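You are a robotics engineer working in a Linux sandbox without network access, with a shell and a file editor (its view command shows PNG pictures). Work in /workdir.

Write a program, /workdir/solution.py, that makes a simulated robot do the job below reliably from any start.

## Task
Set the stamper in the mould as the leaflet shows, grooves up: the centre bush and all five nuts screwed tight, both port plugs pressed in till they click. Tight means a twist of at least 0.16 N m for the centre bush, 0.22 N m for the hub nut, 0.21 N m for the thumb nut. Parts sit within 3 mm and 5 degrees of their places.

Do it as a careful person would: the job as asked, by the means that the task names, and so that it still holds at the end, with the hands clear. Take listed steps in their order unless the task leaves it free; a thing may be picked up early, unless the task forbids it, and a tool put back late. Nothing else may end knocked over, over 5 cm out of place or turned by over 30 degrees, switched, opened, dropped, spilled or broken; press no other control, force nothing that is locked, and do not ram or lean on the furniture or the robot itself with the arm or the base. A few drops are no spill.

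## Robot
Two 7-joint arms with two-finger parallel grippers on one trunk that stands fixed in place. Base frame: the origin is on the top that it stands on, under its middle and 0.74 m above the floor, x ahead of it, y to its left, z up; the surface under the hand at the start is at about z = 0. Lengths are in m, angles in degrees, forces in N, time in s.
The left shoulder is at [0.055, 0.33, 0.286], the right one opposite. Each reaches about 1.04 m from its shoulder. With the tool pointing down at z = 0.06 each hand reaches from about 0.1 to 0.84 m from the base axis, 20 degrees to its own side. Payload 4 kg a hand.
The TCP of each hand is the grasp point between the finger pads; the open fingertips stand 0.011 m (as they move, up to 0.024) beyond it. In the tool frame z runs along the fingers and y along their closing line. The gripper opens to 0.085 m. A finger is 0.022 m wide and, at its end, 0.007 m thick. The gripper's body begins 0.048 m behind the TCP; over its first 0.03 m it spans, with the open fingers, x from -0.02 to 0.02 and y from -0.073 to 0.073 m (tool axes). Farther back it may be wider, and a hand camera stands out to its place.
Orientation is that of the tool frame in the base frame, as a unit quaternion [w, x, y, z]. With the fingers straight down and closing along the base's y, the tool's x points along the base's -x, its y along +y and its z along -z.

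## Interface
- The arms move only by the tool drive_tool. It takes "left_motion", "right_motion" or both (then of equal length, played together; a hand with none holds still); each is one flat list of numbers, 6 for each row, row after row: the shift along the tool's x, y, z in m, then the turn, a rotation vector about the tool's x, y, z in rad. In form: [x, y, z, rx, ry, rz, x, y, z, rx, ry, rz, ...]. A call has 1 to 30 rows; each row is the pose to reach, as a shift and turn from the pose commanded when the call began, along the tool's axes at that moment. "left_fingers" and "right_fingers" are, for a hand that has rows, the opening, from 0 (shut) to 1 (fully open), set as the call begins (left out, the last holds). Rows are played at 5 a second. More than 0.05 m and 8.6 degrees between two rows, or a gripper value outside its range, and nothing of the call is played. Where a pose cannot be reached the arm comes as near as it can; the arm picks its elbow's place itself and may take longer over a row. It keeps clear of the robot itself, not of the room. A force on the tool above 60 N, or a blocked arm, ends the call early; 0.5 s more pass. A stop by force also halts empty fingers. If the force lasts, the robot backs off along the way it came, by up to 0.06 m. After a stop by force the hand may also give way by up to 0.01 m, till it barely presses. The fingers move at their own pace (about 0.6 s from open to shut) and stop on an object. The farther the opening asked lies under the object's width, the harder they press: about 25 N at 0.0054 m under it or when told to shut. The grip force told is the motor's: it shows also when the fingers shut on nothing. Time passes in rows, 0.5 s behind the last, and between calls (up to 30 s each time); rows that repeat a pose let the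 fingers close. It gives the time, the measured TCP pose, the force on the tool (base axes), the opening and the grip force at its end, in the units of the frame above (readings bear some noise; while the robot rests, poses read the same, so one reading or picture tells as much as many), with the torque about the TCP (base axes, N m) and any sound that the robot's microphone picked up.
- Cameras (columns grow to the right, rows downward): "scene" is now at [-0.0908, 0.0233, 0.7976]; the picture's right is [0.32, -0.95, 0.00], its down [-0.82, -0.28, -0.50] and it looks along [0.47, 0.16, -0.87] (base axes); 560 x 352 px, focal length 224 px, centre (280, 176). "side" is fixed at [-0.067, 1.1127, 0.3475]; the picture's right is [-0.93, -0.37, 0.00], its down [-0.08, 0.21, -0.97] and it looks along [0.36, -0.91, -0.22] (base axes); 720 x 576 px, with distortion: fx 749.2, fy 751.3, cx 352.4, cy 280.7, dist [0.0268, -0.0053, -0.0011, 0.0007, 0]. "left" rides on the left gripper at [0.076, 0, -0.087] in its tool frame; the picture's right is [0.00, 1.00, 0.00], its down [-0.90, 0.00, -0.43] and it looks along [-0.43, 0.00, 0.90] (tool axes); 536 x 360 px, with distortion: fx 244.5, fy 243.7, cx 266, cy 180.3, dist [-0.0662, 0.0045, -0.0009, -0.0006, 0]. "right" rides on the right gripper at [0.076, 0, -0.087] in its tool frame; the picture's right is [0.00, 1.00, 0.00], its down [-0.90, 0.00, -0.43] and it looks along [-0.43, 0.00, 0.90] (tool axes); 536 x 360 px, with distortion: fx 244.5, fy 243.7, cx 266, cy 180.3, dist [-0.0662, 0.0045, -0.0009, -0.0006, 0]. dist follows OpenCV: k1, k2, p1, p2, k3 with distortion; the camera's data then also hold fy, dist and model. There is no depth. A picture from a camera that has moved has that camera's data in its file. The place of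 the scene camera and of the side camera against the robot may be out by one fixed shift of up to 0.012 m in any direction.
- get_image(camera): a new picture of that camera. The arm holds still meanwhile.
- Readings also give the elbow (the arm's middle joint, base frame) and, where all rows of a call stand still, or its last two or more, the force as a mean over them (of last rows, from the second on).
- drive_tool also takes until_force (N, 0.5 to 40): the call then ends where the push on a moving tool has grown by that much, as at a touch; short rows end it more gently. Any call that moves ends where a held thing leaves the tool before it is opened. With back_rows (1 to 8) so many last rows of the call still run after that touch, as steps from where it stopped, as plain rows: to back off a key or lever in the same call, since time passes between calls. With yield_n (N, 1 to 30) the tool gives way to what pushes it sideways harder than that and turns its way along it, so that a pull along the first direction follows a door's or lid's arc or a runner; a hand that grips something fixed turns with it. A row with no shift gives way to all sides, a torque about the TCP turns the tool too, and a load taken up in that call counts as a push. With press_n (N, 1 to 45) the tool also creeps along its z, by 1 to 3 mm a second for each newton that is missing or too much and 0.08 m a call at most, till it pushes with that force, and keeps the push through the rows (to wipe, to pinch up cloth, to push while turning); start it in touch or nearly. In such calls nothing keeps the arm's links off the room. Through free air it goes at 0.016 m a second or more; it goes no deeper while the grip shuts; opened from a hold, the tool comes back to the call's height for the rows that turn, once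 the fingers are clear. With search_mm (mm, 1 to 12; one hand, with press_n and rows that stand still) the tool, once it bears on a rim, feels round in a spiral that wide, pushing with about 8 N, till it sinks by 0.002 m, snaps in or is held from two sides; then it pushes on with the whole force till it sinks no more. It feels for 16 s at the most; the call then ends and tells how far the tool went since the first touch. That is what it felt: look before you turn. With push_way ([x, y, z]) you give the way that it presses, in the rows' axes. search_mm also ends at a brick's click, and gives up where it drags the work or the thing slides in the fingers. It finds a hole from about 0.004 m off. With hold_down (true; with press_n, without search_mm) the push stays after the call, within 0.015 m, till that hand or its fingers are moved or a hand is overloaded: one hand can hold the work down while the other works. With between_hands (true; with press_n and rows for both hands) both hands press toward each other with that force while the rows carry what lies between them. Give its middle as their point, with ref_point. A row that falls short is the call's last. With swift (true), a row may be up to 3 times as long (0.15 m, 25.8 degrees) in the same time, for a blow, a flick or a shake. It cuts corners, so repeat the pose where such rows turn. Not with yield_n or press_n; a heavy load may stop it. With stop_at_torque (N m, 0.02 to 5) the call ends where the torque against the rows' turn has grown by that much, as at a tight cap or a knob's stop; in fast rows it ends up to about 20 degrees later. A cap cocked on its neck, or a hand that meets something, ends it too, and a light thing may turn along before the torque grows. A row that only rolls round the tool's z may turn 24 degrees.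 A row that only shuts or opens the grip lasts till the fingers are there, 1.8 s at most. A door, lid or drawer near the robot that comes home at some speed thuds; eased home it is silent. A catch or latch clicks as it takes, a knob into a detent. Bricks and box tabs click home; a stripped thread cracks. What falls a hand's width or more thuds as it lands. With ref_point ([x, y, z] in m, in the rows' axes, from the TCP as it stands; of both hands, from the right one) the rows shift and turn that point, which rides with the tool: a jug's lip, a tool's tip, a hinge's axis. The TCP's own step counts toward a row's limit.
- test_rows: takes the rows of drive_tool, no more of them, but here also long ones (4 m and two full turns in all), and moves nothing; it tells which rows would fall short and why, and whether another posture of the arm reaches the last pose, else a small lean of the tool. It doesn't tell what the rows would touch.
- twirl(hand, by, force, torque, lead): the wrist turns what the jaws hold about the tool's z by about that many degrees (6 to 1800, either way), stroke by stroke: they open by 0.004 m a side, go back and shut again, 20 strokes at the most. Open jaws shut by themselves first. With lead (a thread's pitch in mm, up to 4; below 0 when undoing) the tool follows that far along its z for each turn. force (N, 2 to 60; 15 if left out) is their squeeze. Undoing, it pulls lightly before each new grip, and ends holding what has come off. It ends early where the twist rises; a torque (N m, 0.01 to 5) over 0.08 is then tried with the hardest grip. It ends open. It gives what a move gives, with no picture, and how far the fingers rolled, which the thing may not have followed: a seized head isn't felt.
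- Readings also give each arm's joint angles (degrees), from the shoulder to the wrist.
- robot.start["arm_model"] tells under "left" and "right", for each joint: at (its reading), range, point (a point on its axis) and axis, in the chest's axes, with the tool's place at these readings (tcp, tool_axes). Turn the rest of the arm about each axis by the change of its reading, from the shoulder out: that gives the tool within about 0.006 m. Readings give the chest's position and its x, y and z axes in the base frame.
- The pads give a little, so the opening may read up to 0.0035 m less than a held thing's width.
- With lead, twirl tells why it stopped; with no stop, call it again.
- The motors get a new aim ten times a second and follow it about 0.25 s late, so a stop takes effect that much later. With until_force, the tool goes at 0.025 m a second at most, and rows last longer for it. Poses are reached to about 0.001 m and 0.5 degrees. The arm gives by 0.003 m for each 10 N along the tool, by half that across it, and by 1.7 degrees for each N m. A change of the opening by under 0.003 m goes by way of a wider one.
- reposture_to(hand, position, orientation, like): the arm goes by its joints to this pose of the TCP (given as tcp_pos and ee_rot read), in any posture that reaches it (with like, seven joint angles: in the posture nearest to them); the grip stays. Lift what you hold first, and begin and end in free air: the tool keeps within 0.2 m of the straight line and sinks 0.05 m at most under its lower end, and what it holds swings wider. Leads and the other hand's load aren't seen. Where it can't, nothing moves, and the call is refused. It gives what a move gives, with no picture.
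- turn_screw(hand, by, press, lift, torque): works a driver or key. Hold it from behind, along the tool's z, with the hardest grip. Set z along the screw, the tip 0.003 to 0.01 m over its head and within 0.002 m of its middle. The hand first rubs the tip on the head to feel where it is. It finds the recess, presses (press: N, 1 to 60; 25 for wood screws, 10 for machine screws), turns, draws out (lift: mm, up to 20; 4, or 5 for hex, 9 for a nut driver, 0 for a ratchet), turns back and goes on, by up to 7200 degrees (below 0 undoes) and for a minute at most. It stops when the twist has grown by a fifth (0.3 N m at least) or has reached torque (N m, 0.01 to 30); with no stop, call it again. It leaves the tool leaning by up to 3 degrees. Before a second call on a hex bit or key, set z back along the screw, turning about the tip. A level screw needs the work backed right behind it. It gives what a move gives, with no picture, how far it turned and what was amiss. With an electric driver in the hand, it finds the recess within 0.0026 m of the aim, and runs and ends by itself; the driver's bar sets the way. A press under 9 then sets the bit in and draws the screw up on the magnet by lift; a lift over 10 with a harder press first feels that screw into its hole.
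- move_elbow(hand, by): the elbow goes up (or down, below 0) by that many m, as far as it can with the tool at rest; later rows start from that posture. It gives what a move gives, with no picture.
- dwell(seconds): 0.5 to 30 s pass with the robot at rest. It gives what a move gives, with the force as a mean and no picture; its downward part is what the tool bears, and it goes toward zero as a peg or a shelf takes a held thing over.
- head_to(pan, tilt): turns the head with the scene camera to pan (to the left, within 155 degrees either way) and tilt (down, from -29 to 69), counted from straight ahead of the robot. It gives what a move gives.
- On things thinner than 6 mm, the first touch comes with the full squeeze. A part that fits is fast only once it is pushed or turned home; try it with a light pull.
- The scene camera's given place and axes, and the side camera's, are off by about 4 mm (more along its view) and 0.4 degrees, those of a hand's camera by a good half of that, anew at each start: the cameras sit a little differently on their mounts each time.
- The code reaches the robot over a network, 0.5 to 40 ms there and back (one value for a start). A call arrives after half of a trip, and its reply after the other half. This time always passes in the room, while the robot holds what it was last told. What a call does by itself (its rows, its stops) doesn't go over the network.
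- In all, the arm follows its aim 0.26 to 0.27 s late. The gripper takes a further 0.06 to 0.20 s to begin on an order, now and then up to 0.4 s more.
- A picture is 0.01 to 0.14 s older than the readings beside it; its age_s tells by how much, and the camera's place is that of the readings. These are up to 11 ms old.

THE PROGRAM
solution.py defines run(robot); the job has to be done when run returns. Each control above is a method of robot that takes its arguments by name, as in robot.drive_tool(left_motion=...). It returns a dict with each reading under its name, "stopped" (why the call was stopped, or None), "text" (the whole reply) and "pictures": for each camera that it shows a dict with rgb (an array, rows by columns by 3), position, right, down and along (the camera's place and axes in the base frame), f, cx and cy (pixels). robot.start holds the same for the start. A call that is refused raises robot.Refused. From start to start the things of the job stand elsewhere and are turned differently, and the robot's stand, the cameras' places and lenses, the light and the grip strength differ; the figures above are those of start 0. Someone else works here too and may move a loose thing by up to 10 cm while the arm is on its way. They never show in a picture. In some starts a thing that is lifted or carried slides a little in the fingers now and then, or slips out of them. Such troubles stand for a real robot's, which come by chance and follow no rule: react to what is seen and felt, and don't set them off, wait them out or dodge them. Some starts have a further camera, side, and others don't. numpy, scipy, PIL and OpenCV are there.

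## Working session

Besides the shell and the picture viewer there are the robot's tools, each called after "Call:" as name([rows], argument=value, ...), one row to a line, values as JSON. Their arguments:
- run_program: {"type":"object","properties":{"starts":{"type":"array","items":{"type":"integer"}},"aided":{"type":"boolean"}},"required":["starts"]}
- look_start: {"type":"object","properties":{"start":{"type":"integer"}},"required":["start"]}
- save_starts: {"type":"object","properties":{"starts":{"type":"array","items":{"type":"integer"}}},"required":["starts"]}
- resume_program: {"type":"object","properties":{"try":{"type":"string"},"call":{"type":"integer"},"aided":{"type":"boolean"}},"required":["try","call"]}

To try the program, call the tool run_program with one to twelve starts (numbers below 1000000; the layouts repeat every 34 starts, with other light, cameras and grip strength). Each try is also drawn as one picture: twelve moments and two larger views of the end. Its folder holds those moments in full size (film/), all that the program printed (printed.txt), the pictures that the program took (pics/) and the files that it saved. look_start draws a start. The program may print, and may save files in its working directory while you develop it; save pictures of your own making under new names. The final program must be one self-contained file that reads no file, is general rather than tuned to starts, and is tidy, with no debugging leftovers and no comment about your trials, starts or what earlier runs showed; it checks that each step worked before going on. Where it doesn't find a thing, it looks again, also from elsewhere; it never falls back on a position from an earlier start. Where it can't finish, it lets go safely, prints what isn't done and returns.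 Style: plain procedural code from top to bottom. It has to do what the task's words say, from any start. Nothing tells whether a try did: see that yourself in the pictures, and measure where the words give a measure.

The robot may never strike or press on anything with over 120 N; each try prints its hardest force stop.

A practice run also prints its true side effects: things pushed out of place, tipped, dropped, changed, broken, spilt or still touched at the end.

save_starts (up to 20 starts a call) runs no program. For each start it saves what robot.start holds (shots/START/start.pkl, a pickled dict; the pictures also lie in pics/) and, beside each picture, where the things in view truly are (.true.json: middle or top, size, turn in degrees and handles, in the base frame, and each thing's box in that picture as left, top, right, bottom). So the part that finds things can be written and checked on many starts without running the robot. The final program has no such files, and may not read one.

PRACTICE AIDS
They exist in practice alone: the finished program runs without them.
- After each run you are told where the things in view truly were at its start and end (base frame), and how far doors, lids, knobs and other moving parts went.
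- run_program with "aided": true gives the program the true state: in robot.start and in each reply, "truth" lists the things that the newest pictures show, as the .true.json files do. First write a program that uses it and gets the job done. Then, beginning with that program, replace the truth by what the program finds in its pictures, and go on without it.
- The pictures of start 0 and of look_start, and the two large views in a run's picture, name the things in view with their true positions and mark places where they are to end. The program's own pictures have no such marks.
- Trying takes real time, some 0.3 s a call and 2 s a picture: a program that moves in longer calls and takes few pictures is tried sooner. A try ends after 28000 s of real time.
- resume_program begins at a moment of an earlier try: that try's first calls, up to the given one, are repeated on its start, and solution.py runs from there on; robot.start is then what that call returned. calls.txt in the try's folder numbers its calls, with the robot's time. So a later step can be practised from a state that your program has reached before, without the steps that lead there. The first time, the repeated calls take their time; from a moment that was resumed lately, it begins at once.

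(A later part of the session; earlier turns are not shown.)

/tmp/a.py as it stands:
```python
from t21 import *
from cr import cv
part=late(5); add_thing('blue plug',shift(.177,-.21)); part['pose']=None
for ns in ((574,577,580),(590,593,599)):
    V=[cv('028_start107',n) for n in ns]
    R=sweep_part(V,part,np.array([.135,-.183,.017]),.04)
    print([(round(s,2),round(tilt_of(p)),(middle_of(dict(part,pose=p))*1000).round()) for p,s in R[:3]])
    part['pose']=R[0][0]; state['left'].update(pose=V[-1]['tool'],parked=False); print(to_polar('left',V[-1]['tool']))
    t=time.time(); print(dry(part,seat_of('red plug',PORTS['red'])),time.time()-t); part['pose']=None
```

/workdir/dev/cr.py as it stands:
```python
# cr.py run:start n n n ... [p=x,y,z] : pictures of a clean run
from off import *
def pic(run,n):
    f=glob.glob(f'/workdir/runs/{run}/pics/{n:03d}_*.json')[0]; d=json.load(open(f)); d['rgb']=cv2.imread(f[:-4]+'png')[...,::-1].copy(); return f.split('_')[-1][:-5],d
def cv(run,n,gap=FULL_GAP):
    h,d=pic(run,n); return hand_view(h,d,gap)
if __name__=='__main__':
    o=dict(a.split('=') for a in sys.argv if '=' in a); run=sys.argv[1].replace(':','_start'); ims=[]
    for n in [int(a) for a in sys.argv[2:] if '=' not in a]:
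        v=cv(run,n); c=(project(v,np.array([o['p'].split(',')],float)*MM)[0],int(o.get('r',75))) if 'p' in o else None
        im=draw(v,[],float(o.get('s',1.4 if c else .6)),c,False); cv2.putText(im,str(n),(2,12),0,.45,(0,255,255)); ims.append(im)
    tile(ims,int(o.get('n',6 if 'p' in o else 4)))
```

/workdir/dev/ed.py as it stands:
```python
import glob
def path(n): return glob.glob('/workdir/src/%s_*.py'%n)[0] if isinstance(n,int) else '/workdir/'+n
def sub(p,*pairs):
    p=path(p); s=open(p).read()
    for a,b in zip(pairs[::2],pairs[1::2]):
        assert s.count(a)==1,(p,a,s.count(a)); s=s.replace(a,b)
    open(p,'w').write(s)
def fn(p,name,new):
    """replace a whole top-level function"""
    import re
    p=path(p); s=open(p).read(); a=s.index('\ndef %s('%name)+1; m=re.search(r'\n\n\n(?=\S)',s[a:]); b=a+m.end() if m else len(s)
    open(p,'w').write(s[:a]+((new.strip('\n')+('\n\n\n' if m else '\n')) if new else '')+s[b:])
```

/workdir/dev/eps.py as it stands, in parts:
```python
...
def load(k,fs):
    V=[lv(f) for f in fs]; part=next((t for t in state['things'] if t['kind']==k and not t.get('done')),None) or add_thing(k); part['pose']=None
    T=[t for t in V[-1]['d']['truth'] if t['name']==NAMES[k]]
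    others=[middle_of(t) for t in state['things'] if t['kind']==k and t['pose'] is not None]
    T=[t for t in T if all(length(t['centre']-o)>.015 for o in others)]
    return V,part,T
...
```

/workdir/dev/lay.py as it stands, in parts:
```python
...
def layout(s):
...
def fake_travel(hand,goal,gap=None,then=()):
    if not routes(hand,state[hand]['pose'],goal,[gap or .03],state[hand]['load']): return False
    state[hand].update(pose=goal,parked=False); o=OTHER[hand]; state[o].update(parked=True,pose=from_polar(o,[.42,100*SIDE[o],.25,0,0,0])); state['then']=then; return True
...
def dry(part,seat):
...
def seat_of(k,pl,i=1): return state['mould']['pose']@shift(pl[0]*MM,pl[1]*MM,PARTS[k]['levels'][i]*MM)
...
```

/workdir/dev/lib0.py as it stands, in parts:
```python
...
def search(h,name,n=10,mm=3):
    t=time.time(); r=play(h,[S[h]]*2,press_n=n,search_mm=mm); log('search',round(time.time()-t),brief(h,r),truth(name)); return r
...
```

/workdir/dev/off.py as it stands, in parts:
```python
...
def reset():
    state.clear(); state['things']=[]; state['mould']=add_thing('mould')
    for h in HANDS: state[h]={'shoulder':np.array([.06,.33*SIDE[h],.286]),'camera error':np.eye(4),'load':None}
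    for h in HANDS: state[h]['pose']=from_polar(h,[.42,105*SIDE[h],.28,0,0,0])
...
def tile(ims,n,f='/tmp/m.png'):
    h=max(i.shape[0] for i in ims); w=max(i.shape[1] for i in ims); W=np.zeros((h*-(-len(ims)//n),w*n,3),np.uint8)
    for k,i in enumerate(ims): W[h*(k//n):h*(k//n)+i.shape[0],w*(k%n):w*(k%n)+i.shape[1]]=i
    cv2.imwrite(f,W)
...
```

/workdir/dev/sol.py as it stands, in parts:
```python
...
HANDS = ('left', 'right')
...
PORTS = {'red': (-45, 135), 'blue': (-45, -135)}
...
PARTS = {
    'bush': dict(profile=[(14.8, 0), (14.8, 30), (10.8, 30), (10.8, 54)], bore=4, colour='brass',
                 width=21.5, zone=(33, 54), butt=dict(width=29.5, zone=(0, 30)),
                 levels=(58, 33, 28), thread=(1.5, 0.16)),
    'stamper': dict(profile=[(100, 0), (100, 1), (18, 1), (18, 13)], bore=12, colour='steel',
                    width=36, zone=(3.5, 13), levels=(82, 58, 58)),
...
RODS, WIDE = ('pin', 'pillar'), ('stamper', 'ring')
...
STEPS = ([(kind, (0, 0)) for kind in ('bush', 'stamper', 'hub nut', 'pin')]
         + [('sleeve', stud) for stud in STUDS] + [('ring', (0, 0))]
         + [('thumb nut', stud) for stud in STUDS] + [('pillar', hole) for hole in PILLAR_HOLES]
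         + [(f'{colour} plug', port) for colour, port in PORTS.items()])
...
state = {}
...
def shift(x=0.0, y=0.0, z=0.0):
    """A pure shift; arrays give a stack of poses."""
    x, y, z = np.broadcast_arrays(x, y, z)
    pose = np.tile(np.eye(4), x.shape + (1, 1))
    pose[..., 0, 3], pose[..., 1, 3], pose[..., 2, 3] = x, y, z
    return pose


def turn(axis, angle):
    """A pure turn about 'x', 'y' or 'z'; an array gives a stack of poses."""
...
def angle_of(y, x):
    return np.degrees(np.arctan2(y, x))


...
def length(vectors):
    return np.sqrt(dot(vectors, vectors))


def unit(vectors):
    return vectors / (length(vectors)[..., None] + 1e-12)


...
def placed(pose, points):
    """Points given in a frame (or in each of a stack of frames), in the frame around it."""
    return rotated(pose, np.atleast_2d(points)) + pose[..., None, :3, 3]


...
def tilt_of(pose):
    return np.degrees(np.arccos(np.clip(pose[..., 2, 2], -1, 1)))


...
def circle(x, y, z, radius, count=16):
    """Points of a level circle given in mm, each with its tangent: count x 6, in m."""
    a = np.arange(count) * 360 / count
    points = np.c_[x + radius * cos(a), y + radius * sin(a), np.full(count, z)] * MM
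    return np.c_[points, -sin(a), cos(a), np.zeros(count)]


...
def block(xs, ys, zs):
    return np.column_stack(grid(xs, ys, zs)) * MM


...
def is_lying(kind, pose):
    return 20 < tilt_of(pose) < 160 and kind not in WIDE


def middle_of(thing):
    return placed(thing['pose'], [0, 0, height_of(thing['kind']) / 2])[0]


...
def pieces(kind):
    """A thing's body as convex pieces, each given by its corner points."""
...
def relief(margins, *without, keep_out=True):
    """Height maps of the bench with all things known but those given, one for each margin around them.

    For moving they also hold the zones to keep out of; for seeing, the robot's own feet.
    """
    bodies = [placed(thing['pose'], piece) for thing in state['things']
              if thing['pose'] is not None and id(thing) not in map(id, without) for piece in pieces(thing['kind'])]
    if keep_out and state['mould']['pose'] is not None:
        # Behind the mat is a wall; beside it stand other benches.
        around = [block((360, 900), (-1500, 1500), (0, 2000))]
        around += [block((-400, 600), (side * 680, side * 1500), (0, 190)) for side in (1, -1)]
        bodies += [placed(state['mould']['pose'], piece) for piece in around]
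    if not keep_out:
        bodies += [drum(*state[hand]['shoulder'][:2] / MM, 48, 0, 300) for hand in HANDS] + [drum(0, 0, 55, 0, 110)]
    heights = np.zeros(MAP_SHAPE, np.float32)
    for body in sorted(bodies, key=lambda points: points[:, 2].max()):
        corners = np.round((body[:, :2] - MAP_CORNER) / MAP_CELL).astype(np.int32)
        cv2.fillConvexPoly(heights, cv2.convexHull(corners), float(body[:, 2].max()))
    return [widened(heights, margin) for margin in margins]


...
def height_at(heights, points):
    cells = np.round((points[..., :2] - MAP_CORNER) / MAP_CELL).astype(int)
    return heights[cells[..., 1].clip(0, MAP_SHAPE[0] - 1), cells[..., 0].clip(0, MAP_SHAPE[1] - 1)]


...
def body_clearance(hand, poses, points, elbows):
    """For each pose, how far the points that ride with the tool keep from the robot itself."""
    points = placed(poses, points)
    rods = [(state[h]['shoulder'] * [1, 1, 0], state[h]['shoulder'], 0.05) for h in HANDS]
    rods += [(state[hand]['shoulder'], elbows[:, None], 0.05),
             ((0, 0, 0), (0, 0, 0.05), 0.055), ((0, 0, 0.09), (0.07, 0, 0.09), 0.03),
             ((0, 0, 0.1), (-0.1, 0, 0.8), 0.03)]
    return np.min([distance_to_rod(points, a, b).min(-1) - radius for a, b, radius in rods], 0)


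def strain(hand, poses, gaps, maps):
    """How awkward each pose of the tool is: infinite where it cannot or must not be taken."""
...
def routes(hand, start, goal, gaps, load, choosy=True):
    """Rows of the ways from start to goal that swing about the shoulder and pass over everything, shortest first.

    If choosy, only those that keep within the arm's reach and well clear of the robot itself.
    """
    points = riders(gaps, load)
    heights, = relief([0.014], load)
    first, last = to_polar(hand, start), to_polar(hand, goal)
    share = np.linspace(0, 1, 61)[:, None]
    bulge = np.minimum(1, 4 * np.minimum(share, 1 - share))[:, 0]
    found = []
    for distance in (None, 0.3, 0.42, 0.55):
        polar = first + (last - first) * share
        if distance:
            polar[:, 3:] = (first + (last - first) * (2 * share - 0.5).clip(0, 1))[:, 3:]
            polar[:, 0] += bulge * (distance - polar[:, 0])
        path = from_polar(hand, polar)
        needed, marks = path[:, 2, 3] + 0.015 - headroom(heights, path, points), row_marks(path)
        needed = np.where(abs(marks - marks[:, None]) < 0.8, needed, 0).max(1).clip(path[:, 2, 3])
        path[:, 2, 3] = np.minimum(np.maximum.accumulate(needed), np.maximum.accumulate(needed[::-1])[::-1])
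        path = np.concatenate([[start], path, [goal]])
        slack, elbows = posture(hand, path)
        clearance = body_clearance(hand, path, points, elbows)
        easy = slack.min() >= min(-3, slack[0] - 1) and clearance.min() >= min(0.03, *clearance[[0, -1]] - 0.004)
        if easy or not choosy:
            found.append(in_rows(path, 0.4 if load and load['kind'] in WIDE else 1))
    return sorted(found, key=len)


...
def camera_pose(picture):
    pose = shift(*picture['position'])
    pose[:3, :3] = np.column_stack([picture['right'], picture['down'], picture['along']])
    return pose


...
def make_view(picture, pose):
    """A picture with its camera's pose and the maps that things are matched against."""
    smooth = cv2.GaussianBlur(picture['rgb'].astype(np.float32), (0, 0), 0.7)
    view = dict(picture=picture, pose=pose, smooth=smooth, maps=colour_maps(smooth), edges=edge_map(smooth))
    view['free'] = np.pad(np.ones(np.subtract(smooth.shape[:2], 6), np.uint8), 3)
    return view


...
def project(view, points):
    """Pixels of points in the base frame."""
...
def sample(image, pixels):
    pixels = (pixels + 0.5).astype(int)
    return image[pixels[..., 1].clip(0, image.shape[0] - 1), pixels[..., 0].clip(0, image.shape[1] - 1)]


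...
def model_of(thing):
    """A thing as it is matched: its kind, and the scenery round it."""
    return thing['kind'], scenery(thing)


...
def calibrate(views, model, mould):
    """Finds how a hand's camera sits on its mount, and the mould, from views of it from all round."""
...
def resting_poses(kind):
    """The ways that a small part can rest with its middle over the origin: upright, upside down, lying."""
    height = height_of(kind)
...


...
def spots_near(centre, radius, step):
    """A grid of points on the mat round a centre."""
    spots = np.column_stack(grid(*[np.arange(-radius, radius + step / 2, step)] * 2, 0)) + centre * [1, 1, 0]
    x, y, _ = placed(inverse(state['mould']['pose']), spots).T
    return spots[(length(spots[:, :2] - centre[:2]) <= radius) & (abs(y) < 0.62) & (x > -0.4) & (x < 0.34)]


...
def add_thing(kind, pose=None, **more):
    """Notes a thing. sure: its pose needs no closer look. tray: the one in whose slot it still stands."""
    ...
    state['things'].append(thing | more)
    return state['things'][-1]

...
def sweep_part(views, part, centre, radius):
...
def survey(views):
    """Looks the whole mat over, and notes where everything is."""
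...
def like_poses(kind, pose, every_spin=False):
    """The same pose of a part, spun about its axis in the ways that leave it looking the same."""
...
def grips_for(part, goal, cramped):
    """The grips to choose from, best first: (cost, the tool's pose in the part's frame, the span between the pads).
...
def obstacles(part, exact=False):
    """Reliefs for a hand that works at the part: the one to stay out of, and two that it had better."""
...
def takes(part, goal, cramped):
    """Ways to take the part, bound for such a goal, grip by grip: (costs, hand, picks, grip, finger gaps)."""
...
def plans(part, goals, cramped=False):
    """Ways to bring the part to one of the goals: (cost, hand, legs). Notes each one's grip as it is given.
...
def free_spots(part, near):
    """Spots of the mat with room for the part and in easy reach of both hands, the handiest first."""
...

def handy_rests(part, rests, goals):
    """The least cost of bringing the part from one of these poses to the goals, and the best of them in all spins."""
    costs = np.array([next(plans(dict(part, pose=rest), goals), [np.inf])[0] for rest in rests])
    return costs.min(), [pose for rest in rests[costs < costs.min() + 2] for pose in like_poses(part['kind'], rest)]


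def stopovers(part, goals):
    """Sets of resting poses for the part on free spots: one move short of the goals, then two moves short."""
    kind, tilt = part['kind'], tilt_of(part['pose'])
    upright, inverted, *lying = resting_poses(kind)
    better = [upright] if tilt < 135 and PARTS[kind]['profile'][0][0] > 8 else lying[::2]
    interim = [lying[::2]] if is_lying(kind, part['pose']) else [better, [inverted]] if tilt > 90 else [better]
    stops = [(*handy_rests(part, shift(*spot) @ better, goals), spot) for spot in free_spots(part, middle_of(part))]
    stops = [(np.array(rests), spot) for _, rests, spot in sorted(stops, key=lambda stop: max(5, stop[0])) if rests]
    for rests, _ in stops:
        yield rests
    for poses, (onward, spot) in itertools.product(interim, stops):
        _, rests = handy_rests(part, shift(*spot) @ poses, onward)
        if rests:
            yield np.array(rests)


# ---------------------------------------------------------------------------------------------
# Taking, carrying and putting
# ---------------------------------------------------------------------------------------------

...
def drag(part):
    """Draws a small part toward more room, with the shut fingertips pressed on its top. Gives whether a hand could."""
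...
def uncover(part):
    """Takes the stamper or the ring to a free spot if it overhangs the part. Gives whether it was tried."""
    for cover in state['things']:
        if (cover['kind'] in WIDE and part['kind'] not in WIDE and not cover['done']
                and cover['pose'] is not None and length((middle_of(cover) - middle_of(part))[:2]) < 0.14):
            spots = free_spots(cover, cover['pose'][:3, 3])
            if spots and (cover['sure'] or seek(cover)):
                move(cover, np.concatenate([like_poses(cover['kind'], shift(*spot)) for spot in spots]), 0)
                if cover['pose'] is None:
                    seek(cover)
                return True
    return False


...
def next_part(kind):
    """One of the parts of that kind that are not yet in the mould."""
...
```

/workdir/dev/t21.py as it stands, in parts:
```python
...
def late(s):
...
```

View /tmp/m.png

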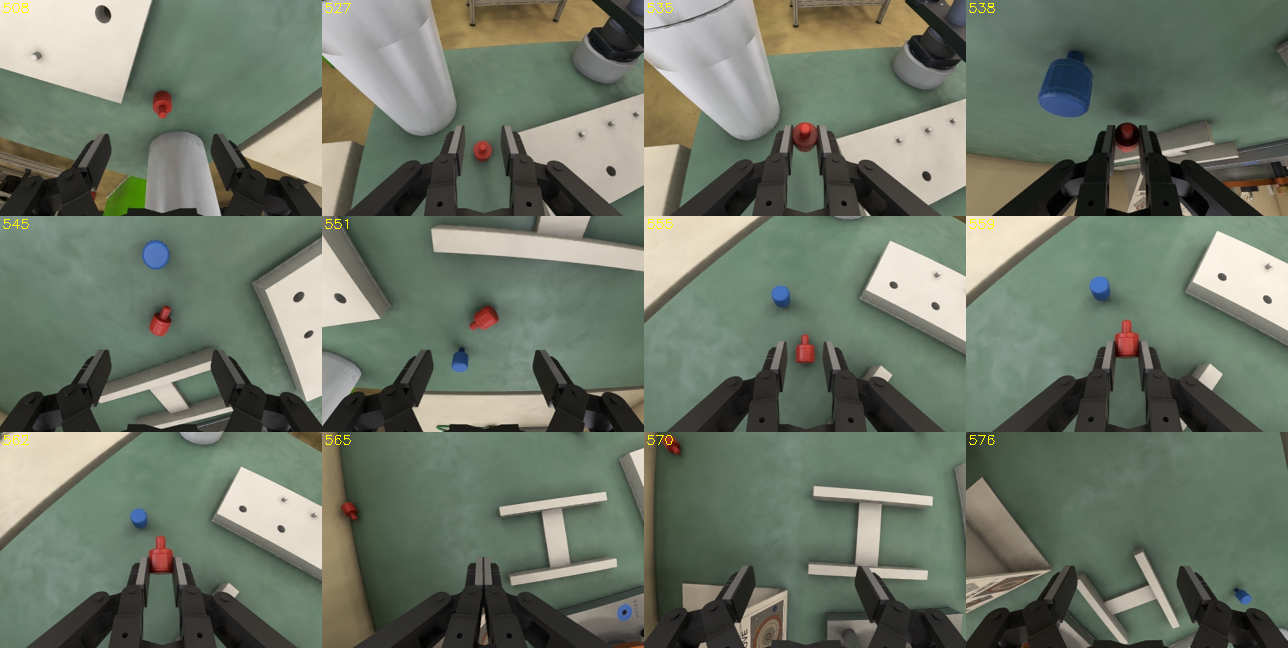

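```bash
cd /workdir/dev; cp /tmp/a.py t22.py; python3 t22.py; python3 - <<'E'
import glob,re,numpy as np
for f in sorted(glob.glob('/workdir/runs/*/log.txt')):
    L=open(f).read().split('\n'); R=open(f.replace('log','rd')).read().split('\n') if glob.glob(f.replace('log','rd')) else []
    for i,l in enumerate(L):
        if 'left the tool' in l:
            n=re.search(r'#(\d+)',l); rd=[r for r in R if n and r.startswith(n[1]+' ')]
            p=re.search(r' p \[(.*?)\]',rd[0]) if rd else None
            e=[m for m in L[i:i+60] if 'examine -> True' in m or 'FAILED' in m][:1]
            k=[m for m in L[:i] if '=====' in m][-1:]
            c=re.search(r'c=\[(.*?)\]',e[0]) if e else None
            if p and c:
                P=np.array(p[1].split(','),float); C=np.array(c[1].split(),float)
                print(f.split('/')[3][1:].replace('_start',':'),' '.join(k[0].split()[3:5])[:9] if k else '',rd[0].split()[4][:6],'z%.0f d%.0f'%(P[2],np.linalg.norm((P-C)[:2])),end=' | ')
E
```

```text
[(np.float64(1.03), 179, array([ 131., -184.,   17.])), (np.float64(0.55), 95, array([ 126., -180.,   13.])), (np.float64(0.54), 91, array([ 127., -179.,   11.]))]
[  0.65 -73.87   0.08  29.2  -24.84  -0.05]
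r46/45>l45 6.146254301071167
[(np.float64(1.04), 178, array([ 136., -179.,   17.])), (np.float64(1.03), 178, array([ 136., -179.,   17.])), (np.float64(1.03), 178, array([ 136., -179.,   17.]))]
[  0.56 -66.51   0.09  66.66 -25.    -0.11]
r46/45>l45 5.9111645221710205
20:15 sleeve (8 travel z134 d187 | 20:15 sleeve (- glide< z94 d3 | 20:15 ring (0, travel z189 d89 | 20:5 sleeve (- travel z133 d63 | 21:14 thumb nut travel z125 d97 | 21:15 stamper ( travel z197 d1 | 21:6 sleeve (- travel z137 d116 | 21:6 sleeve (- travel z102 d27 | 21:6 thumb nut travel z114 d206 | 21:6 pillar (8 travel z108 d150 | 23:28 bush (0, travel z135 d160 | 23:28 sleeve (8 travel z113 d61 | 23:28 sleeve (- travel z137 d158 | 23:30 hub nut glide< z80 d2 | 23:30 sleeve (8 travel z123 d181 | 23:30 thumb nut travel z111 d154 | 23:34 thumb nut glide< z82 d4 | 23:34 red plug travel z90 d43 | 23:41 hub nut travel z106 d133 | 23:41 pin (0, travel z175 d192 | 24:35 pin (0, glide< z70 d23 | 24:42 pillar (8 travel z132 d40 | 24:65 ring (0, travel z155 d50 | 26:70 pillar (8 glide< z56 d20 | 26:70 pillar (8 lower< z47 d14 | 26:74 sleeve (- glide< z51 d26 | 26:75 thumb nut travel z102 d42 | 27:80 sleeve (- travel z137 d167 | 27:80 sleeve (8 glide< z163 d2 | 27:80 pillar (8 travel z183 d168 | 27:82 sleeve (8 travel z117 d150 | 27:83 pin (0, put z160 d66 | 27:85 pin (0, travel z164 d57 | 27:87 stamper ( glide< z102 d1 | 
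```

```bash
cd /workdir/dev; sed -i 's/\[gap or .03\],state/[FULL_GAP,gap or .03],state/' lay.py; python3 t22.py | grep -v "^\["; python3 cr.py 028:107 63 65 56 69 s=.6
```

```text
r46/45>l45 6.29038667678833
r46/45>l45 6.239246606826782
```

View /tmp/m.png

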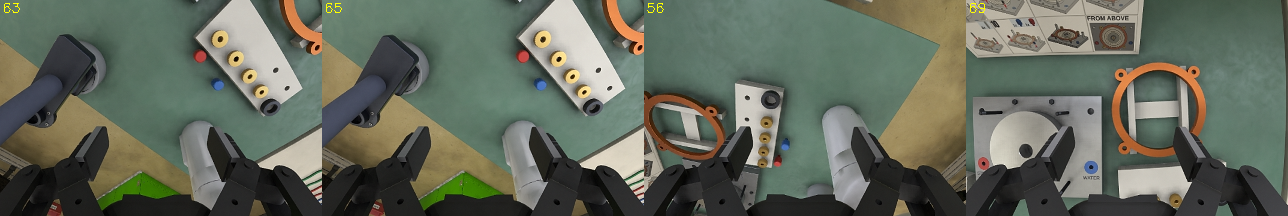

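```bash
cd /workdir/dev; cat h_base.py x2.py build.sh
```

```text
# ---- dev harness ----
import time, pickle, traceback
np.set_printoptions(precision=1,suppress=True,linewidth=200)
LOG=open('log.txt','w'); RD=open('rd.txt','w'); T0=time.time(); DEV={'n':0,'truth':None,'t':{}}
def log(*a): print('%4d %4d'%(state.get('readings',{}).get('clock',0),time.time()-T0),*a,file=LOG,flush=True)
def short(s):
    for a,b in (("the force on the tool changed by as much as was asked; the commanded pose now lies on the row's line, as far along as the tool got",'TOUCH'),('; the commanded pose is now the measured one',' =M'),('it sank and bears again, or is held from two sides','SANK'),('hand out of reach, approached as far as the arm can','OOR'),('tool went since the first touch','went'),('the twist at the wrist rose to the torque asked for','TORQUE')): s=s.replace(a,b)
    return s
def extra(r): return short(' | '.join(l for l in r['text'].split('\n') if l and not l.startswith(('left_','right_','chest','head pan','clock','left joints','right joints','stops so','truth'))))
class Spy:
    def __init__(s,r): s._r=r; s.start=r.start; s.Refused=r.Refused; DEV['truth']=r.start.get('truth')
    def __getattr__(s,n):
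        def f(**k):
            t=time.time()
            if t-T0>DEV.get('limit',400): raise TimeoutError('dev limit')
            try: r=getattr(s._r,n)(**k)
            except s.Refused as e: log('REFUSED',n,e); raise
            DEV['n']+=1; d=DEV['t'].setdefault(n,[0,0]); d[0]+=1; d[1]+=time.time()-t
            if 'left_joint angles' in r:
                h=k.get('hand') or ('left' if 'left_motion' in k else 'right')
                print(DEV['n'],'%.1f'%r['clock'],n[:6],h[0],'<'.join(f.name for f in traceback.extract_stack()[-2:-6:-1] if f.name not in('g','drive')),'p',np.round(np.array(r[h+'_tcp_pos'])*1000,1).tolist(),'F',r[h+'_wrist_force'],'M',r[h+'_moment'],'gap %.1f'%(r[h+'_finger_gap']*1000),'J',[round(x) for x in r[h+'_joint angles']],short(str(r['stopped'] or ''))[:40],file=RD,flush=True)
            if n=='get_image': DEV['truth']=r.get('truth')
            elif n=='test_rows':
                if any('fall short' in x for x in r): log('   test:',[str(v)[:130] for x,v in r.items() if 'fall short' in x])
            elif extra(r): log('   ! #%d'%DEV['n'],extra(r)[:330])
            return r
        return f
def brief(h): return f"p={position_of(h)*1000} F={reading(h,'wrist_force')} M={np.round(reading(h,'moment')*100)} gap={reading(h,'finger_gap')*1000:.1f} g={reading(h,'grip_force')}"
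def pstr(P): return 'None' if P is None else f"{P[:3,3]*1000} tilt {tilt_of(P):.1f} yaw {yaw_of(P):.1f}"
NAMES={'bush':'centre bush','stamper':'nickel stamper','hub nut':'hub nut','pin':'centre pin','sleeve':'spacer sleeve','ring':'clamp ring','thumb nut':'thumb nut','pillar':'guide pillar','red plug':'red port plug','blue plug':'blue port plug'}
def true_near(kind,p):
    T=[t for t in DEV['truth'] or [] if t['name']==NAMES.get(kind)]
    return min(T,key=lambda t:length(np.array(t['centre'])-p)) if T else None
def tstr(kind,p):
    t=true_near(kind,p); return 'no truth' if t is None else f"T={np.array(t['centre'])*1000} yaw {t['yaw']} tilt {t['tilt']}"
_snap=snap
def snap(hand):
    v=_snap(hand); p={k:x for k,x in v['picture'].items() if k!='rgb'}
    pickle.dump(dict(hand=hand,picture=p,png=cv2.imencode('.png',v['picture']['rgb'][...,::-1])[1],err=state[hand]['camera error'],gap=float(reading(hand,'finger_gap')),truth=DEV['truth'],tag=DEV.get('tag'),things=[dict(t) for t in state['things']],load=state[hand]['load'],by=[f.name for f in traceback.extract_stack()[-6:-1]]),open('v%04d.pkl'%DEV['n'],'wb'))
    return v
# full job with logging
def terr(k,P):
    if P is None: return 'None'
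    if k not in NAMES: return pstr(P)
    c=middle_of(dict(kind=k,pose=P)); t=true_near(k,c)
    return f"c={c*1000} tilt {tilt_of(P):.0f}"+('' if t is None else f"/{t['tilt']} err={(c-t['centre'])*1000}")
import sys
_match=match
def match(views,model,pose,spread,frame=None):
    P,sc=_match(views,model,pose,spread,frame); by=sys._getframe(1).f_code.co_name
    by=by.replace('sight_below','pick_up')
    if by in('pick_up','measure_grip','glance','examine'):
        o=''
        if by=='measure_grip':
            a,b=inverse(frame)@pose,inverse(frame)@P; o=f"d={(middle_of(dict(kind=model[0],pose=b))-middle_of(dict(kind=model[0],pose=a)))*1000} {angle_between(a,b):.1f}deg"
        log(f"  {by} #{DEV['n']} {sc:.2f}",terr(model[0],P),o)
    return P,sc
def spy(name,before=None,after=None):
    f=globals()[name]
    def g(*a,**k):
        if before: log(name,before(*a,**k))
        r=f(*a,**k)
        if after and (r or name!='reach_for'): log(' '+name,'->',after(r,*a,**k))
        return r
    globals()[name]=g
spy('find_mould',None,lambda r:pstr(state['mould']['pose']))
spy('scan',None,lambda r,s,d,v:f'{len(v)} views')
spy('sweep_part',None,lambda r,v,p,c,rad:f"{p['kind']} #{DEV['n']} "+(terr(p['kind'],r[0][0])+' '+' '.join('%.2f/%.0f/%.0f'%(f,tilt_of(P),length(P[:2,3]-r[0][0][:2,3])*1000) for P,f in r[:5]) if r else 'nothing'))
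spy('find_trays',None,lambda r,v:[pstr(t['pose']) for t in state['things'] if t['kind'] in TRAY_SLOTS])
spy('examine',None,lambda r,p,g:f"{r} {terr(p['kind'],p['pose'])}")
spy('seek',lambda p:p['kind'],lambda r,p:r)
spy('reach_for',None,lambda r,p,g,c:f"{r} {to_polar(r,state[r]['pose'])[1:]} cramped={c} span={p['gaps'][0]*1000:.0f} to {g[0,:3,3]*1000}" if r else None)
spy('pick_up',None,lambda r,h,p:f"{r} {brief(h)}")
spy('let_go',lambda h:f"foot={held_pose(h)[2,3]*1000:.1f} {brief(h)}")
spy('drag',lambda p:terr(p['kind'],p['pose']),lambda r,*a:r)
spy('uncover',None,lambda r,*a:r)
spy('put',None,lambda r,*a:r)
spy('screw_tight',None,lambda r,*a:r)
spy('press_home',None,lambda r,*a:f"{r} clicks {state['clicks']}")
_rise=rise
def rise(hand,by,**k):
    if sys._getframe(1).f_code.co_name in('put','press_home','drag'): log('  before rise',brief(hand))
    return _rise(hand,by,**k)
_install=install
def install(part,place):
    if part['kind'] not in DEV.get('only',PARTS): return
    DEV['tag']=part['kind']; log('=====',part['kind'],place)
    PARTS['thumb nut'].update(thread=(1.25,.21),levels=(83,79,71))
    if DEV.get('quick') and part['kind']=='thumb nut' and not (place==STUDS[1] and state['mould']['pose'][1,3]<-.25): PARTS['thumb nut'].pop('thread',None); PARTS['thumb nut']['levels']=(83,79,79)
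    try: _install(part,place)
    except RuntimeError as e:
        log('FAILED',e); part['done']=True
        if 'arm cannot' in str(e) or part['kind'] in ('bush','stamper','hub nut','sleeve','ring'): raise
        if any(state[h]['load'] for h in HANDS): raise

_drive=drive; RNG=np.random.default_rng()
def drive(hand,poses,gap=None,**o):
    L=state[hand]['load']
    if L and sys._getframe(1).f_code.co_name=='travel' and len(poses)>5:
        L['tried']=L.get('tried',0)+1
        if RNG.random()<DEV.get('drop',{}).get(L['kind'],0)+1-L['tried']:
            k=RNG.integers(2,len(poses)-1); s=_drive(hand,poses[:k])
            if s: return s
            L['dropped']=1; log('DROP',L['kind'],held_pose(hand)[:3,3]*1000); _drive(hand,poses[k:k+3],L['gaps'][0]+(.03 if L['kind']=='ring' else .008)); rise(hand,.06); set_fingers(hand,0)
            return 'the held thing left the tool'
    return _drive(hand,poses,gap,**o)
_move=move
def move(part,goals,depth):
    if part.pop('dropped',0) and RNG.random()<DEV.get('drag',0) and drag(part): part['sure']=False; return None
    return _move(part,goals,depth)
_come_over=come_over
def come_over(part,tips,gap,over):
    global HANDS
    if DEV.get('force') and part['kind']=='thumb nut' and length(tips[:2]-[.278,-.352])<.02: HANDS=DEV.setdefault('forced',(HANDS[RNG.integers(2)],))
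    try: r=_come_over(part,tips,gap,over); log('  over',r[0],reading(r[0],'joint angles')); return r
    finally: HANDS=('left','right')
exp=run
def run(robot):
    try: exp(Spy(robot))
    except Exception: log(traceback.format_exc())
    log({k:(v[0],round(v[1])) for k,v in DEV['t'].items()})
cd /workdir; cat src/[0-9]_*.py > dev/sol.py; cat dev/sol.py "$@" > solution.py
```

```bash
cd /workdir/dev; cat > t22.py <<'E'
from t21 import *
from cr import cv,pic
run='028_start107'
reset(); state['mould']['pose']=M=shift(.359,.08); state['leaflet']=add_thing('leaflet',M@shift(x=.16)); V=[]
for h,ns in (('left',(15,19,22)),('right',(38,42,46))):
    W=[cv(run,n) for n in ns]; e,P,fit=calibrate(W,model_of(state['mould']),M); state[h]['camera error']=e; print(fit,P[:3,3]); V+=W
state['mould']['pose']=P
V+=[cv(run,n) for n in (49,53,56,60,65,69,73,76,90,93,96,100)]
sol.scan=lambda *a:None
survey(V)
for t in state['things']:
    if not t['tray']: print(t['kind'],t['pose'] is not None and ((t['pose'][:3,3]*1000).round(),round(tilt_of(t['pose']))),end=' | ')
for k,pl in STEPS[:-2]: next_part(k).update(pose=seat_of(k,pl,2),done=True)
part=next_part('red plug'); part['pose']=None
for h in HANDS: state[h]['parked']=True
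V=[cv(run,n) for n in (574,577,580)]
R=sweep_part(V,part,np.array([.135,-.183,.017]),.04)
part['pose']=R[0][0]; state['left'].update(pose=V[-1]['tool'],parked=False); print(part['pose'])
pickle.dump((dict(state),part),open('/tmp/s107.pkl','wb'))
t=time.time(); print(dry(part,seat_of('red plug',PORTS['red'])),time.time()-t)
E
python3 t22.py;  python3 cr.py 028:107 63 56 548 p=189,-170,17 r=45 s=2.4
```

```text
0.9708879184861717 [0.36 0.08 0.  ]
0.8556998556998557 [0.36 0.08 0.  ]
mould (array([359.,  79.,   0.]), 0) | leaflet (array([586.,  79.,   0.]), 0) | sleeve tray (array([241., 403.,   0.]), 0) | nut tray (array([ 262., -250.,    0.]), 0) | ring (array([ 447., -211.,   25.]), 0) | ring stand (array([ 447., -211.,    0.]), 0) | stamper (array([470., 431.,  45.]), 0) | stamper stand (array([470., 431.,   0.]), 0) | bush (array([255., 311.,  26.]), 0) | hub nut (array([ 240., -362.,   26.]), 0) | red plug (array([ 188., -155.,    0.]), 1) | blue plug (array([ 180., -229.,    0.]), 0) | [[-1.   -0.   -0.03  0.13]
 [-0.    1.    0.   -0.18]
 [ 0.03  0.   -1.    0.03]
 [ 0.    0.    0.    1.  ]]
NONE 20.943946838378906
```

View /tmp/m.png

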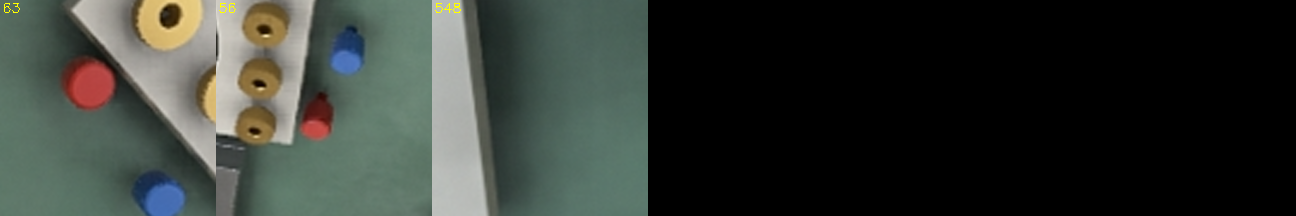

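```bash
cd /workdir/dev; cat > t23.py <<'E'
from t21 import *
S,part=pickle.load(open('/tmp/s107.pkl','rb')); state.update(S)
goals=like_poses('red plug',seat_of('red plug',PORTS['red']))
print([ (s[:2]*1000).round() for s in free_spots(part,middle_of(part))])
for c in (0,1): print([any(takes(part,r,c)) for r in resting_poses('red plug')[[0,-1]]])
up,inv,*ly=resting_poses('red plug')
for s in free_spots(part,middle_of(part)): print(np.array([next(plans(dict(part,pose=r),goals),[np.inf])[0] for r in shift(*s)@ly[::2]]))
for T in stopovers(part,goals):
    P=part['pose']; r=next(plans(part,T),None); part['pose']=P
    print((T[0,:3,3]*1000).round(),round(tilt_of(T[0])),len(T),r and (round(r[0],1),r[1]))
maps=obstacles(part)
for c in (0,1):
  print({(round(180-tilt_of(g))) for _,g,sp in grips_for(dict(part,pose=ly[0]),goals[0],c) for h in HANDS if np.isfinite(strain(h,goals@g,(sp,sp+(.006 if c else .011)),maps)).any()})
print({(round(180-tilt_of(w[3]))) for r in ly for w in takes(dict(part,pose=shift(.36,.3)@r),goals[0],0)})
E
python3 t23.py
```

```text
[array([179.,  -1.]), array([179., 119.]), array([359., 299.]), array([ 179., -441.]), array([ 399., -361.]), array([ 299., -441.])]
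[True, True]
[True, True]
[inf inf inf inf inf inf inf inf inf]
[inf inf inf inf inf inf inf inf inf]
[inf inf inf inf inf inf inf inf inf]
[10.83  5.46  8.35   inf   inf 20.37   inf   inf   inf]
[  inf   inf  5.13  6.36  5.24   inf   inf   inf 10.67]
[10.79   inf  5.07  5.59   inf   inf   inf   inf   inf]
[ 296. -458.   11.] 90 4 None
[ 396. -378.   11.] 90 6 None
[ 165. -452.   11.] 90 2 None
[ 296. -458.   11.] 90 4 None
[ 396. -378.   11.] 90 6 None
[ 165. -452.   11.] 90 4 None
{35, 70, 40, 75, 45, 50, 20, 55, 25, 60, 30}
{70, 40, 80, 50, 20, 60, 30}
{130, 135, 140, 145, 150, 30, 35, 40, 45, 50, 55, 60, 65, 70, 75, 80, 85, 90, 95, 100, 105, 110, 115, 120, 125}
```

```bash
cd /workdir/dev; cat > t23.py <<'E'
from t21 import *
S,part=pickle.load(open('/tmp/s107.pkl','rb')); state.update(S)
goals=like_poses('red plug',seat_of('red plug',PORTS['red']))
up,inv,*ly=resting_poses('red plug'); print(len(ly))
def why(p,G):
    W=list(takes(p,G[0],0)); maps=obstacles(p)
    ok=[(w[1][0],round(180-tilt_of(w[3])),round(w[0].min(),1),round(strain(w[1],G@w[3],w[4],maps).min(),1)) for w in W]
    print(len(W),[' '.join(map(str,o)) for o in ok if np.isfinite(o[3])][:12], next(plans(p,G),[0])[0])
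for r in ly[::6]: why(dict(part,pose=shift(.359,.299)@r),goals)
G=np.array([p for r in shift(.399,-.361)@ly[::2] for p in like_poses('red plug',r)])
why(dict(part,pose=shift(.399,-.361)@inv),G)
why(dict(part),G); why(part,G)
E
python3 t23.py
```

```text
18
31 ['l 70 1.8 7.6', 'l 75 1.8 9.0'] 0
24 ['l 70 8.0 7.6', 'l 75 5.4 9.0', 'l 30 10.5 0.2', 'l 35 10.3 0.4', 'l 40 10.3 0.6'] 0
24 ['l 75 3.2 9.0'] 0
28 ['l 120 5.4 0.5', 'r 120 13.3 0.2', 'l 125 4.7 0.8', 'r 125 13.8 0.4', 'l 150 3.0 3.3', 'l 130 4.1 2.0', 'l 145 3.2 2.3', 'l 135 4.3 1.1', 'l 140 3.9 1.6', 'l 135 3.2 2.3'] 6.18042883515254
0 [] 0
22 ['l 120 8.0 0.5', 'l 125 7.0 0.8', 'l 150 2.3 3.3', 'l 130 5.1 2.0', 'r 130 17.6 0.6', 'l 145 2.6 2.3', 'l 140 4.6 1.6', 'l 135 4.3 2.3'] 5.740086214795583
```

```bash
cd /workdir; python3 - <<'E'
import sys; sys.path.insert(0,'dev')
from ed import *
fn(5,'handy_rests','''def all_spins(kind, poses):
    return np.concatenate([like_poses(kind, pose) for pose in poses])
''')
fn(5,'stopovers','''def stopovers(part, goals):
    """Sets of resting poses for the part on free spots, the most promising first.

    These are the ones from which it is easily brought to the goals, those from which it can be at all, then any.
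    """
    kind, tilt, spots = part['kind'], tilt_of(part['pose']), free_spots(part, middle_of(part))
    upright, inverted, *lying = resting_poses(kind)
    better = [upright] if tilt < 135 and PARTS[kind]['profile'][0][0] > 8 else lying[::2]
    interim = [lying[::2]] if is_lying(kind, part['pose']) else [better, [inverted]] if tilt > 90 else [better]
    stops = [(spot, np.array([next(plans(dict(part, pose=rest), goals), [np.inf])[0]
                              for rest in shift(*spot) @ better])) for spot in spots]
    stops.sort(key=lambda stop: max(5, stop[1].min()))
    for leeway, (spot, costs) in itertools.product((2, 50), stops):
        if np.isfinite(costs.min()):
            yield all_spins(kind, (shift(*spot) @ better)[costs < costs.min() + leeway])
    for rests, (spot, _) in itertools.product(interim, stops):
        if length((spot - middle_of(part))[:2]) > 0.05:
            yield all_spins(kind, shift(*spot) @ rests)
''')
sub(5,"np.concatenate([like_poses(cover['kind'], shift(*spot)) for spot in spots])","all_spins(cover['kind'], shift(*np.transpose(spots)))")
E
cd dev; sh build.sh; cat > t23.py <<'E'
from t21 import *
from cr import cv
S,part=pickle.load(open('/tmp/s107.pkl','rb')); state.update(S)
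t=time.time(); print(dry(part,seat_of('red plug',PORTS['red'])),time.time()-t)
reset(); ims=[]
for run,mx in (('028_start108',.359),('028_start110',.309),('028_start107',.359),('028_start106',.359),('028_start113',.359),('025_start100',.309)):
    best=None
    for f in glob.glob(f'/workdir/runs/{run}/pics/*t.json'):
        d=json.load(open(f)); p=np.array([mx+.4,d['position'][1],0])-d['position']; z=p@d['along']
        if z>0 and abs(p@d['right'])<.95*z and abs(p@d['down'])<.65*z and (best is None or length(p)<best[0]) and d['position'][2]>.2: best=(length(p),int(f.split('/')[-1].split('_')[0]),d['position'][1])
    v=cv(run,best[1]); im=cv2.resize(v['picture']['rgb'][...,::-1].copy(),None,fx=2,fy=2)
    for dx in (.36,.40,.44):
        for u in project(v,np.c_[np.full(41,mx+dx),best[2]+np.linspace(-.3,.3,41),np.zeros(41)]): cv2.circle(im,(int(2*u[0]),int(2*u[1])),1,(0,0,255),-1)
    c=project(v,np.array([[mx+.4,best[2],0]]))[0]*2; ims.append(cv2.getRectSubPix(im,(210,210),(float(c[0]),float(c[1]))))
tile(ims,6)
E
python3 t23.py; cat drop.py
```

```text
l57/35>r50 6.285228729248047
from lay import *
import t16
rng=np.random.default_rng(int(sys.argv[1])); out=[]
for n in range(int(sys.argv[2])):
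    s=rng.integers(34); P=layout(s); i=rng.choice([0,2,3,4,5,6,7,9,10,11,12,13,14,15,15,13])
    for k,pl in STEPS[:i]: P[k].pop()['pose']=seat_of(k,pl,2)
    k,pl=STEPS[i]; part=P[k].pop(); seat=seat_of(k,pl); H,=relief([0],part,keep_out=False); body=np.vstack(pieces(k)); body=np.vstack([body*[1,1,f]+[0,0,(1-f)*height_of(k)/2] for f in (1,.6,.2)]); a=part['pose'][:3,3]
    def ok(p,z): h=height_at(H,placed(p,body)); return h.max()<=z+1e-4 and (h>z-1e-4).mean()>.8
    while True:
        c=a+(seat[:3,3]-a)*rng.random()+rng.normal(0,.05,3); z=float(height_at(H,c)); R=resting_poses(k)
        w={'bush':(.2,.05),'hub nut':(.9,0),'sleeve':(.15,0),'thumb nut':(.4,.5),'red plug':(.02,.15)}.get(k,(0,0)); u=rng.random()
        p=shift(*c[:2],z)@turn('z',rng.random()*360)@R[0 if u<w[0] else 1 if u<sum(w) else 2]
        if z<.06 and not .04<z<.05 and c[0]>0 and c[0]<seat_of(k,(0,0))[0,3]+.21 and ok(p,z): break
    wall=0
    if rng.random()<.5:
        d=rotated(p,np.array([0,1.,0]))*rng.choice([-1,1])*.001
        for j in range(120):
            if not ok(shift(*d)@p,z) or not 0<p[0,3]<.62: wall=1; break
            p=shift(*d)@p
    part['pose']=p; t=time.time(); m=middle_of(part)*1000; r=''; pickle.dump((state['things'],part),open(f'/tmp/case_{sys.argv[1]}:{n}.pkl','wb'))
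    for j in range(8):
        Q=part['pose']; r+=dry(part,seat)
        if not r.endswith('NONE'): break
        r=r[:-4]; part['pose']=Q
        if not drag(part): r+='NODRAG'; break
        v=state['stroke']; ac=unit(np.cross(Q[:3,2],[0,0,1]))*is_lying(k,Q); v=v-ac*(v@ac)/2; part['pose']=shift(*v)@Q; r+='d(%.0f,%.0f)'%tuple(v[:2]*1000)
    else: r+='ENDLESS'
    print(f'{sys.argv[1]}:{n}',s,k,m.round(),'rel',(m-seat_of(k,(0,0))[:3,3]*1000).round()[:2],'tilt %.0f dir %.0f'%(tilt_of(p),angle_of(p[1,2],p[0,2])),'wall'*wall,r,round(time.time()-t),'s',flush=True)
```

View /tmp/m.png

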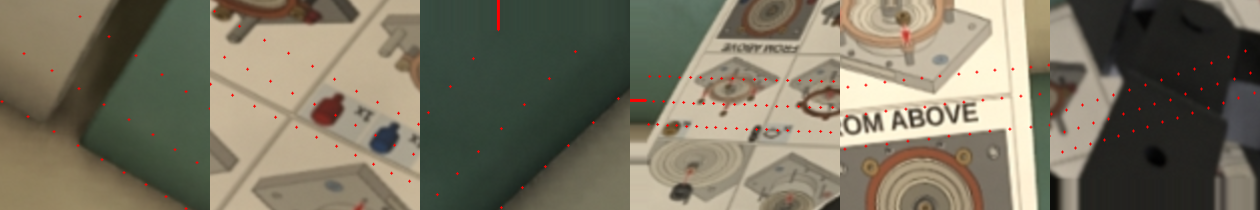

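```bash
cd /workdir/dev; cat > t23.py <<'E'
from t21 import *
from cr import cv
for run in sorted(glob.glob('/workdir/runs/02[58]_*')):
    s=int(run.split('start')[1]); layout(s%34); mx,my=state['mould']['pose'][:2,3]; run=run.split('/')[-1]; E=[]
    for f in glob.glob(f'/workdir/runs/{run}/pics/*t.json'):
        n=int(f.split('/')[-1].split('_')[0])
        if n>110: continue
        v=cv(run,n)
        for dy in (-.55,-.48,.42,.5,.56):
            xs=np.arange(.33,.5,.002); P=np.c_[mx+xs,np.full(len(xs),my+dy),0*xs]; u=project(v,P)
            if sample(v['free'],u).all() and length(P[40]-v['pose'][:3,3])<.6:
                c=v['picture']['rgb'][u[:,1].astype(int),u[:,0].astype(int)].astype(float); g=c[:,1]>1.08*c[:,0]
                if g[0] and not g[-1]: E.append(round(xs[np.argmin(g)]*1000))
    print(s,mx,sorted(E),end=' | ')
p=pickle.load(open('/workdir/shots/0/start.pkl','rb'))['pictures']['side']; v=make_view(p,camera_pose(p)); im=p['rgb'][...,::-1].copy()
for y in (.3,-.1):
  for x in (.72,.76,.8):
    for u in project(v,np.c_[np.full(31,x),np.full(31,y),np.linspace(0,.6,31)]): cv2.circle(im,(int(u[0]),int(u[1])),1,(0,0,255),-1)
cv2.imwrite('/tmp/m.png',im[:,:420])
E
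python3 t23.py
```

```text
100 0.31000000000000005 [] | 101 0.36000000000000004 [432, 434, 436, 438] | 102 0.36000000000000004 [] | 103 0.36000000000000004 [432, 432, 432, 432, 432, 432, 432, 432, 432, 432, 432, 434, 434, 434] | 104 0.36000000000000004 [440, 440, 440, 446, 446, 446, 446] | 105 0.36000000000000004 [] | 106 0.36000000000000004 [436] | 107 0.36000000000000004 [] | 108 0.36000000000000004 [] | 109 0.36000000000000004 [] | 110 0.31000000000000005 [430, 432, 432, 432] | 111 0.36000000000000004 [] | 112 0.36000000000000004 [444] | 113 0.36000000000000004 [444, 444, 444] | 114 0.36000000000000004 [] | 115 0.36000000000000004 [430, 432] | 
```

View /tmp/m.png

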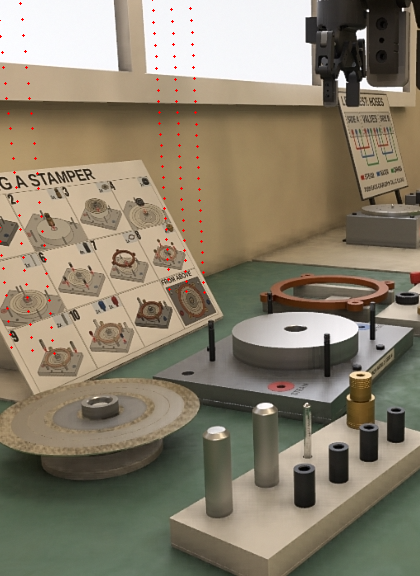

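```bash
cd /workdir; python3 - <<'E'
import sys; sys.path.insert(0,'dev')
from ed import *
sub(2,"block((360, 900), (-1500, 1500), (0, 2000))","block((425, 900), (-1500, 1500), (0, 2000))",
'''keep from the robot itself."""
    points = placed(poses, points)''','''keep from the robot itself and the window sill."""
    points = placed(poses, points)''',
'''             ((0, 0, 0.1), (-0.1, 0, 0.8), 0.03)]
''','''             ((0, 0, 0.1), (-0.1, 0, 0.8), 0.03)]
    if state['mould']['pose'] is not None:
        rods.append((*placed(state['mould']['pose'], block(580, (-1500, 1500), 330)), 0.2))
''',
"0.4 if load and load['kind'] in WIDE else 1","0.4 if load else 1")
sub(4,"(abs(y) < 0.62) & (x > -0.4) & (x < 0.34)","(abs(y) < 0.65) & (abs(x) < 0.435)")
E
grep -n "spots_near" src/*.py | cut -c1-150; cd dev; sh build.sh; cat > plug.py <<'E'
from t21 import *
import t16
rng=np.random.default_rng(int(sys.argv[1])); k='red plug'
for n in range(int(sys.argv[2])):
    s=rng.integers(34); part=late(s); seat=seat_of(k,PORTS[rng.choice(['red','blue'])]); H,=relief([0],part,keep_out=False); body=np.vstack(pieces(k)); a=part['pose'][:3,3]; M=seat_of(k,(0,0))[:3,3]
    while True:
        c=a+rng.normal(0,.06,3) if len(sys.argv)<4 else M+[rng.uniform(.3,.42),rng.uniform(-.62,.62),0]
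        p=shift(*c[:2],0)@turn('z',rng.random()*360)@resting_poses(k)[rng.choice([0,1,1,2,2])]
        if height_at(H,placed(p,body)).max()==0 and c[0]>0 and abs(c[1]-M[1])<.63: break
    part['pose']=p; t=time.time(); m=middle_of(part)*1000; r=''; pickle.dump((state['things'],part),open(f'/tmp/case_p{sys.argv[1]}:{n}.pkl','wb'))
    for j in range(6):
        Q=part['pose']; r+=dry(part,seat)
        if not r.endswith('NONE'): break
        r=r[:-4]
        if not drag(part): r+='NODRAG'; break
        Q=part['pose']; v=state['stroke']; ac=unit(np.cross(Q[:3,2],[0,0,1]))*is_lying(k,Q); v=v-ac*(v@ac)/2; part['pose']=shift(*v)@Q; r+='d(%.0f,%.0f)'%tuple(v[:2]*1000)
    else: r+='ENDLESS'
    if len(r)>18 or 'd' in r or 'NO' in r: print(f'\np{sys.argv[1]}:{n}',s,m.round(),'rel',(m-M*1000).round()[:2],'to',(seat[:2,3]*1000).round(),'tilt %.0f dir %.0f'%(tilt_of(p),angle_of(p[1,2],p[0,2])),r,round(time.time()-t),'s',flush=True)
    else: print(r.count('>'),end='',flush=True)
E
(timeout 500 python3 plug.py 1 70 > /tmp/l1.txt 2>&1 &  timeout 500 python3 plug.py 2 25 wall > /tmp/l2.txt 2>&1; wait); cat /tmp/l1.txt; echo; echo WALL; cat /tmp/l2.txt
```

```text
src/4_finding.py:23:def spots_near(centre, radius, step):
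src/4_finding.py:119:        spots, scene = spots_near(centre[:3, 3], radius, 0.01), scenery(tray, *parts)
src/4_finding.py:135:        return sweep_wide(views, part, spots_near(centre, radius, 0.012))
src/4_finding.py:136:    return sweep_small(views, part, spots_near(centre, radius, 0.003))
src/4_finding.py:187:        spots = spots_near(centre, radius, 0.03)
src/5_handling.py:159:    spots = spots_near(state['mould']['pose'][:3, 3], 0.7, 0.02)
0101120110111201110111201010110101101110002111211111100110012000122111
WALL
10
p2:2 6 [ 727. -204.   11.] rel [ 367. -434.] to [315.  95.] tilt 90 dir 156 d(-5,-9)R14/10>r45 42 s

p2:3 22 [736. 310.  17.] rel [376. 580.] to [ 315. -405.] tilt 180 dir -114 NODRAG 103 s
00112
p2:9 31 [ 759. -753.   17.] rel [ 399. -483.] to [ 315. -135.] tilt 180 dir 21 d(-23,13)r45/45>l45 56 s
11
p2:12 7 [769. 803.  11.] rel [409. 573.] to [315.  95.] tilt 90 dir 21 d(-4,-7)d(-36,-21)l30/30>l40 28 s
11200
p2:18 16 [776. 380.  17.] rel [416. 550.] to [315. -35.] tilt 0 dir 0 NODRAG 19 s
1
p2:20 3 [770.  24.  17.] rel [410. 294.] to [ 315. -405.] tilt 180 dir -42 NODRAG 1 s
1011
```

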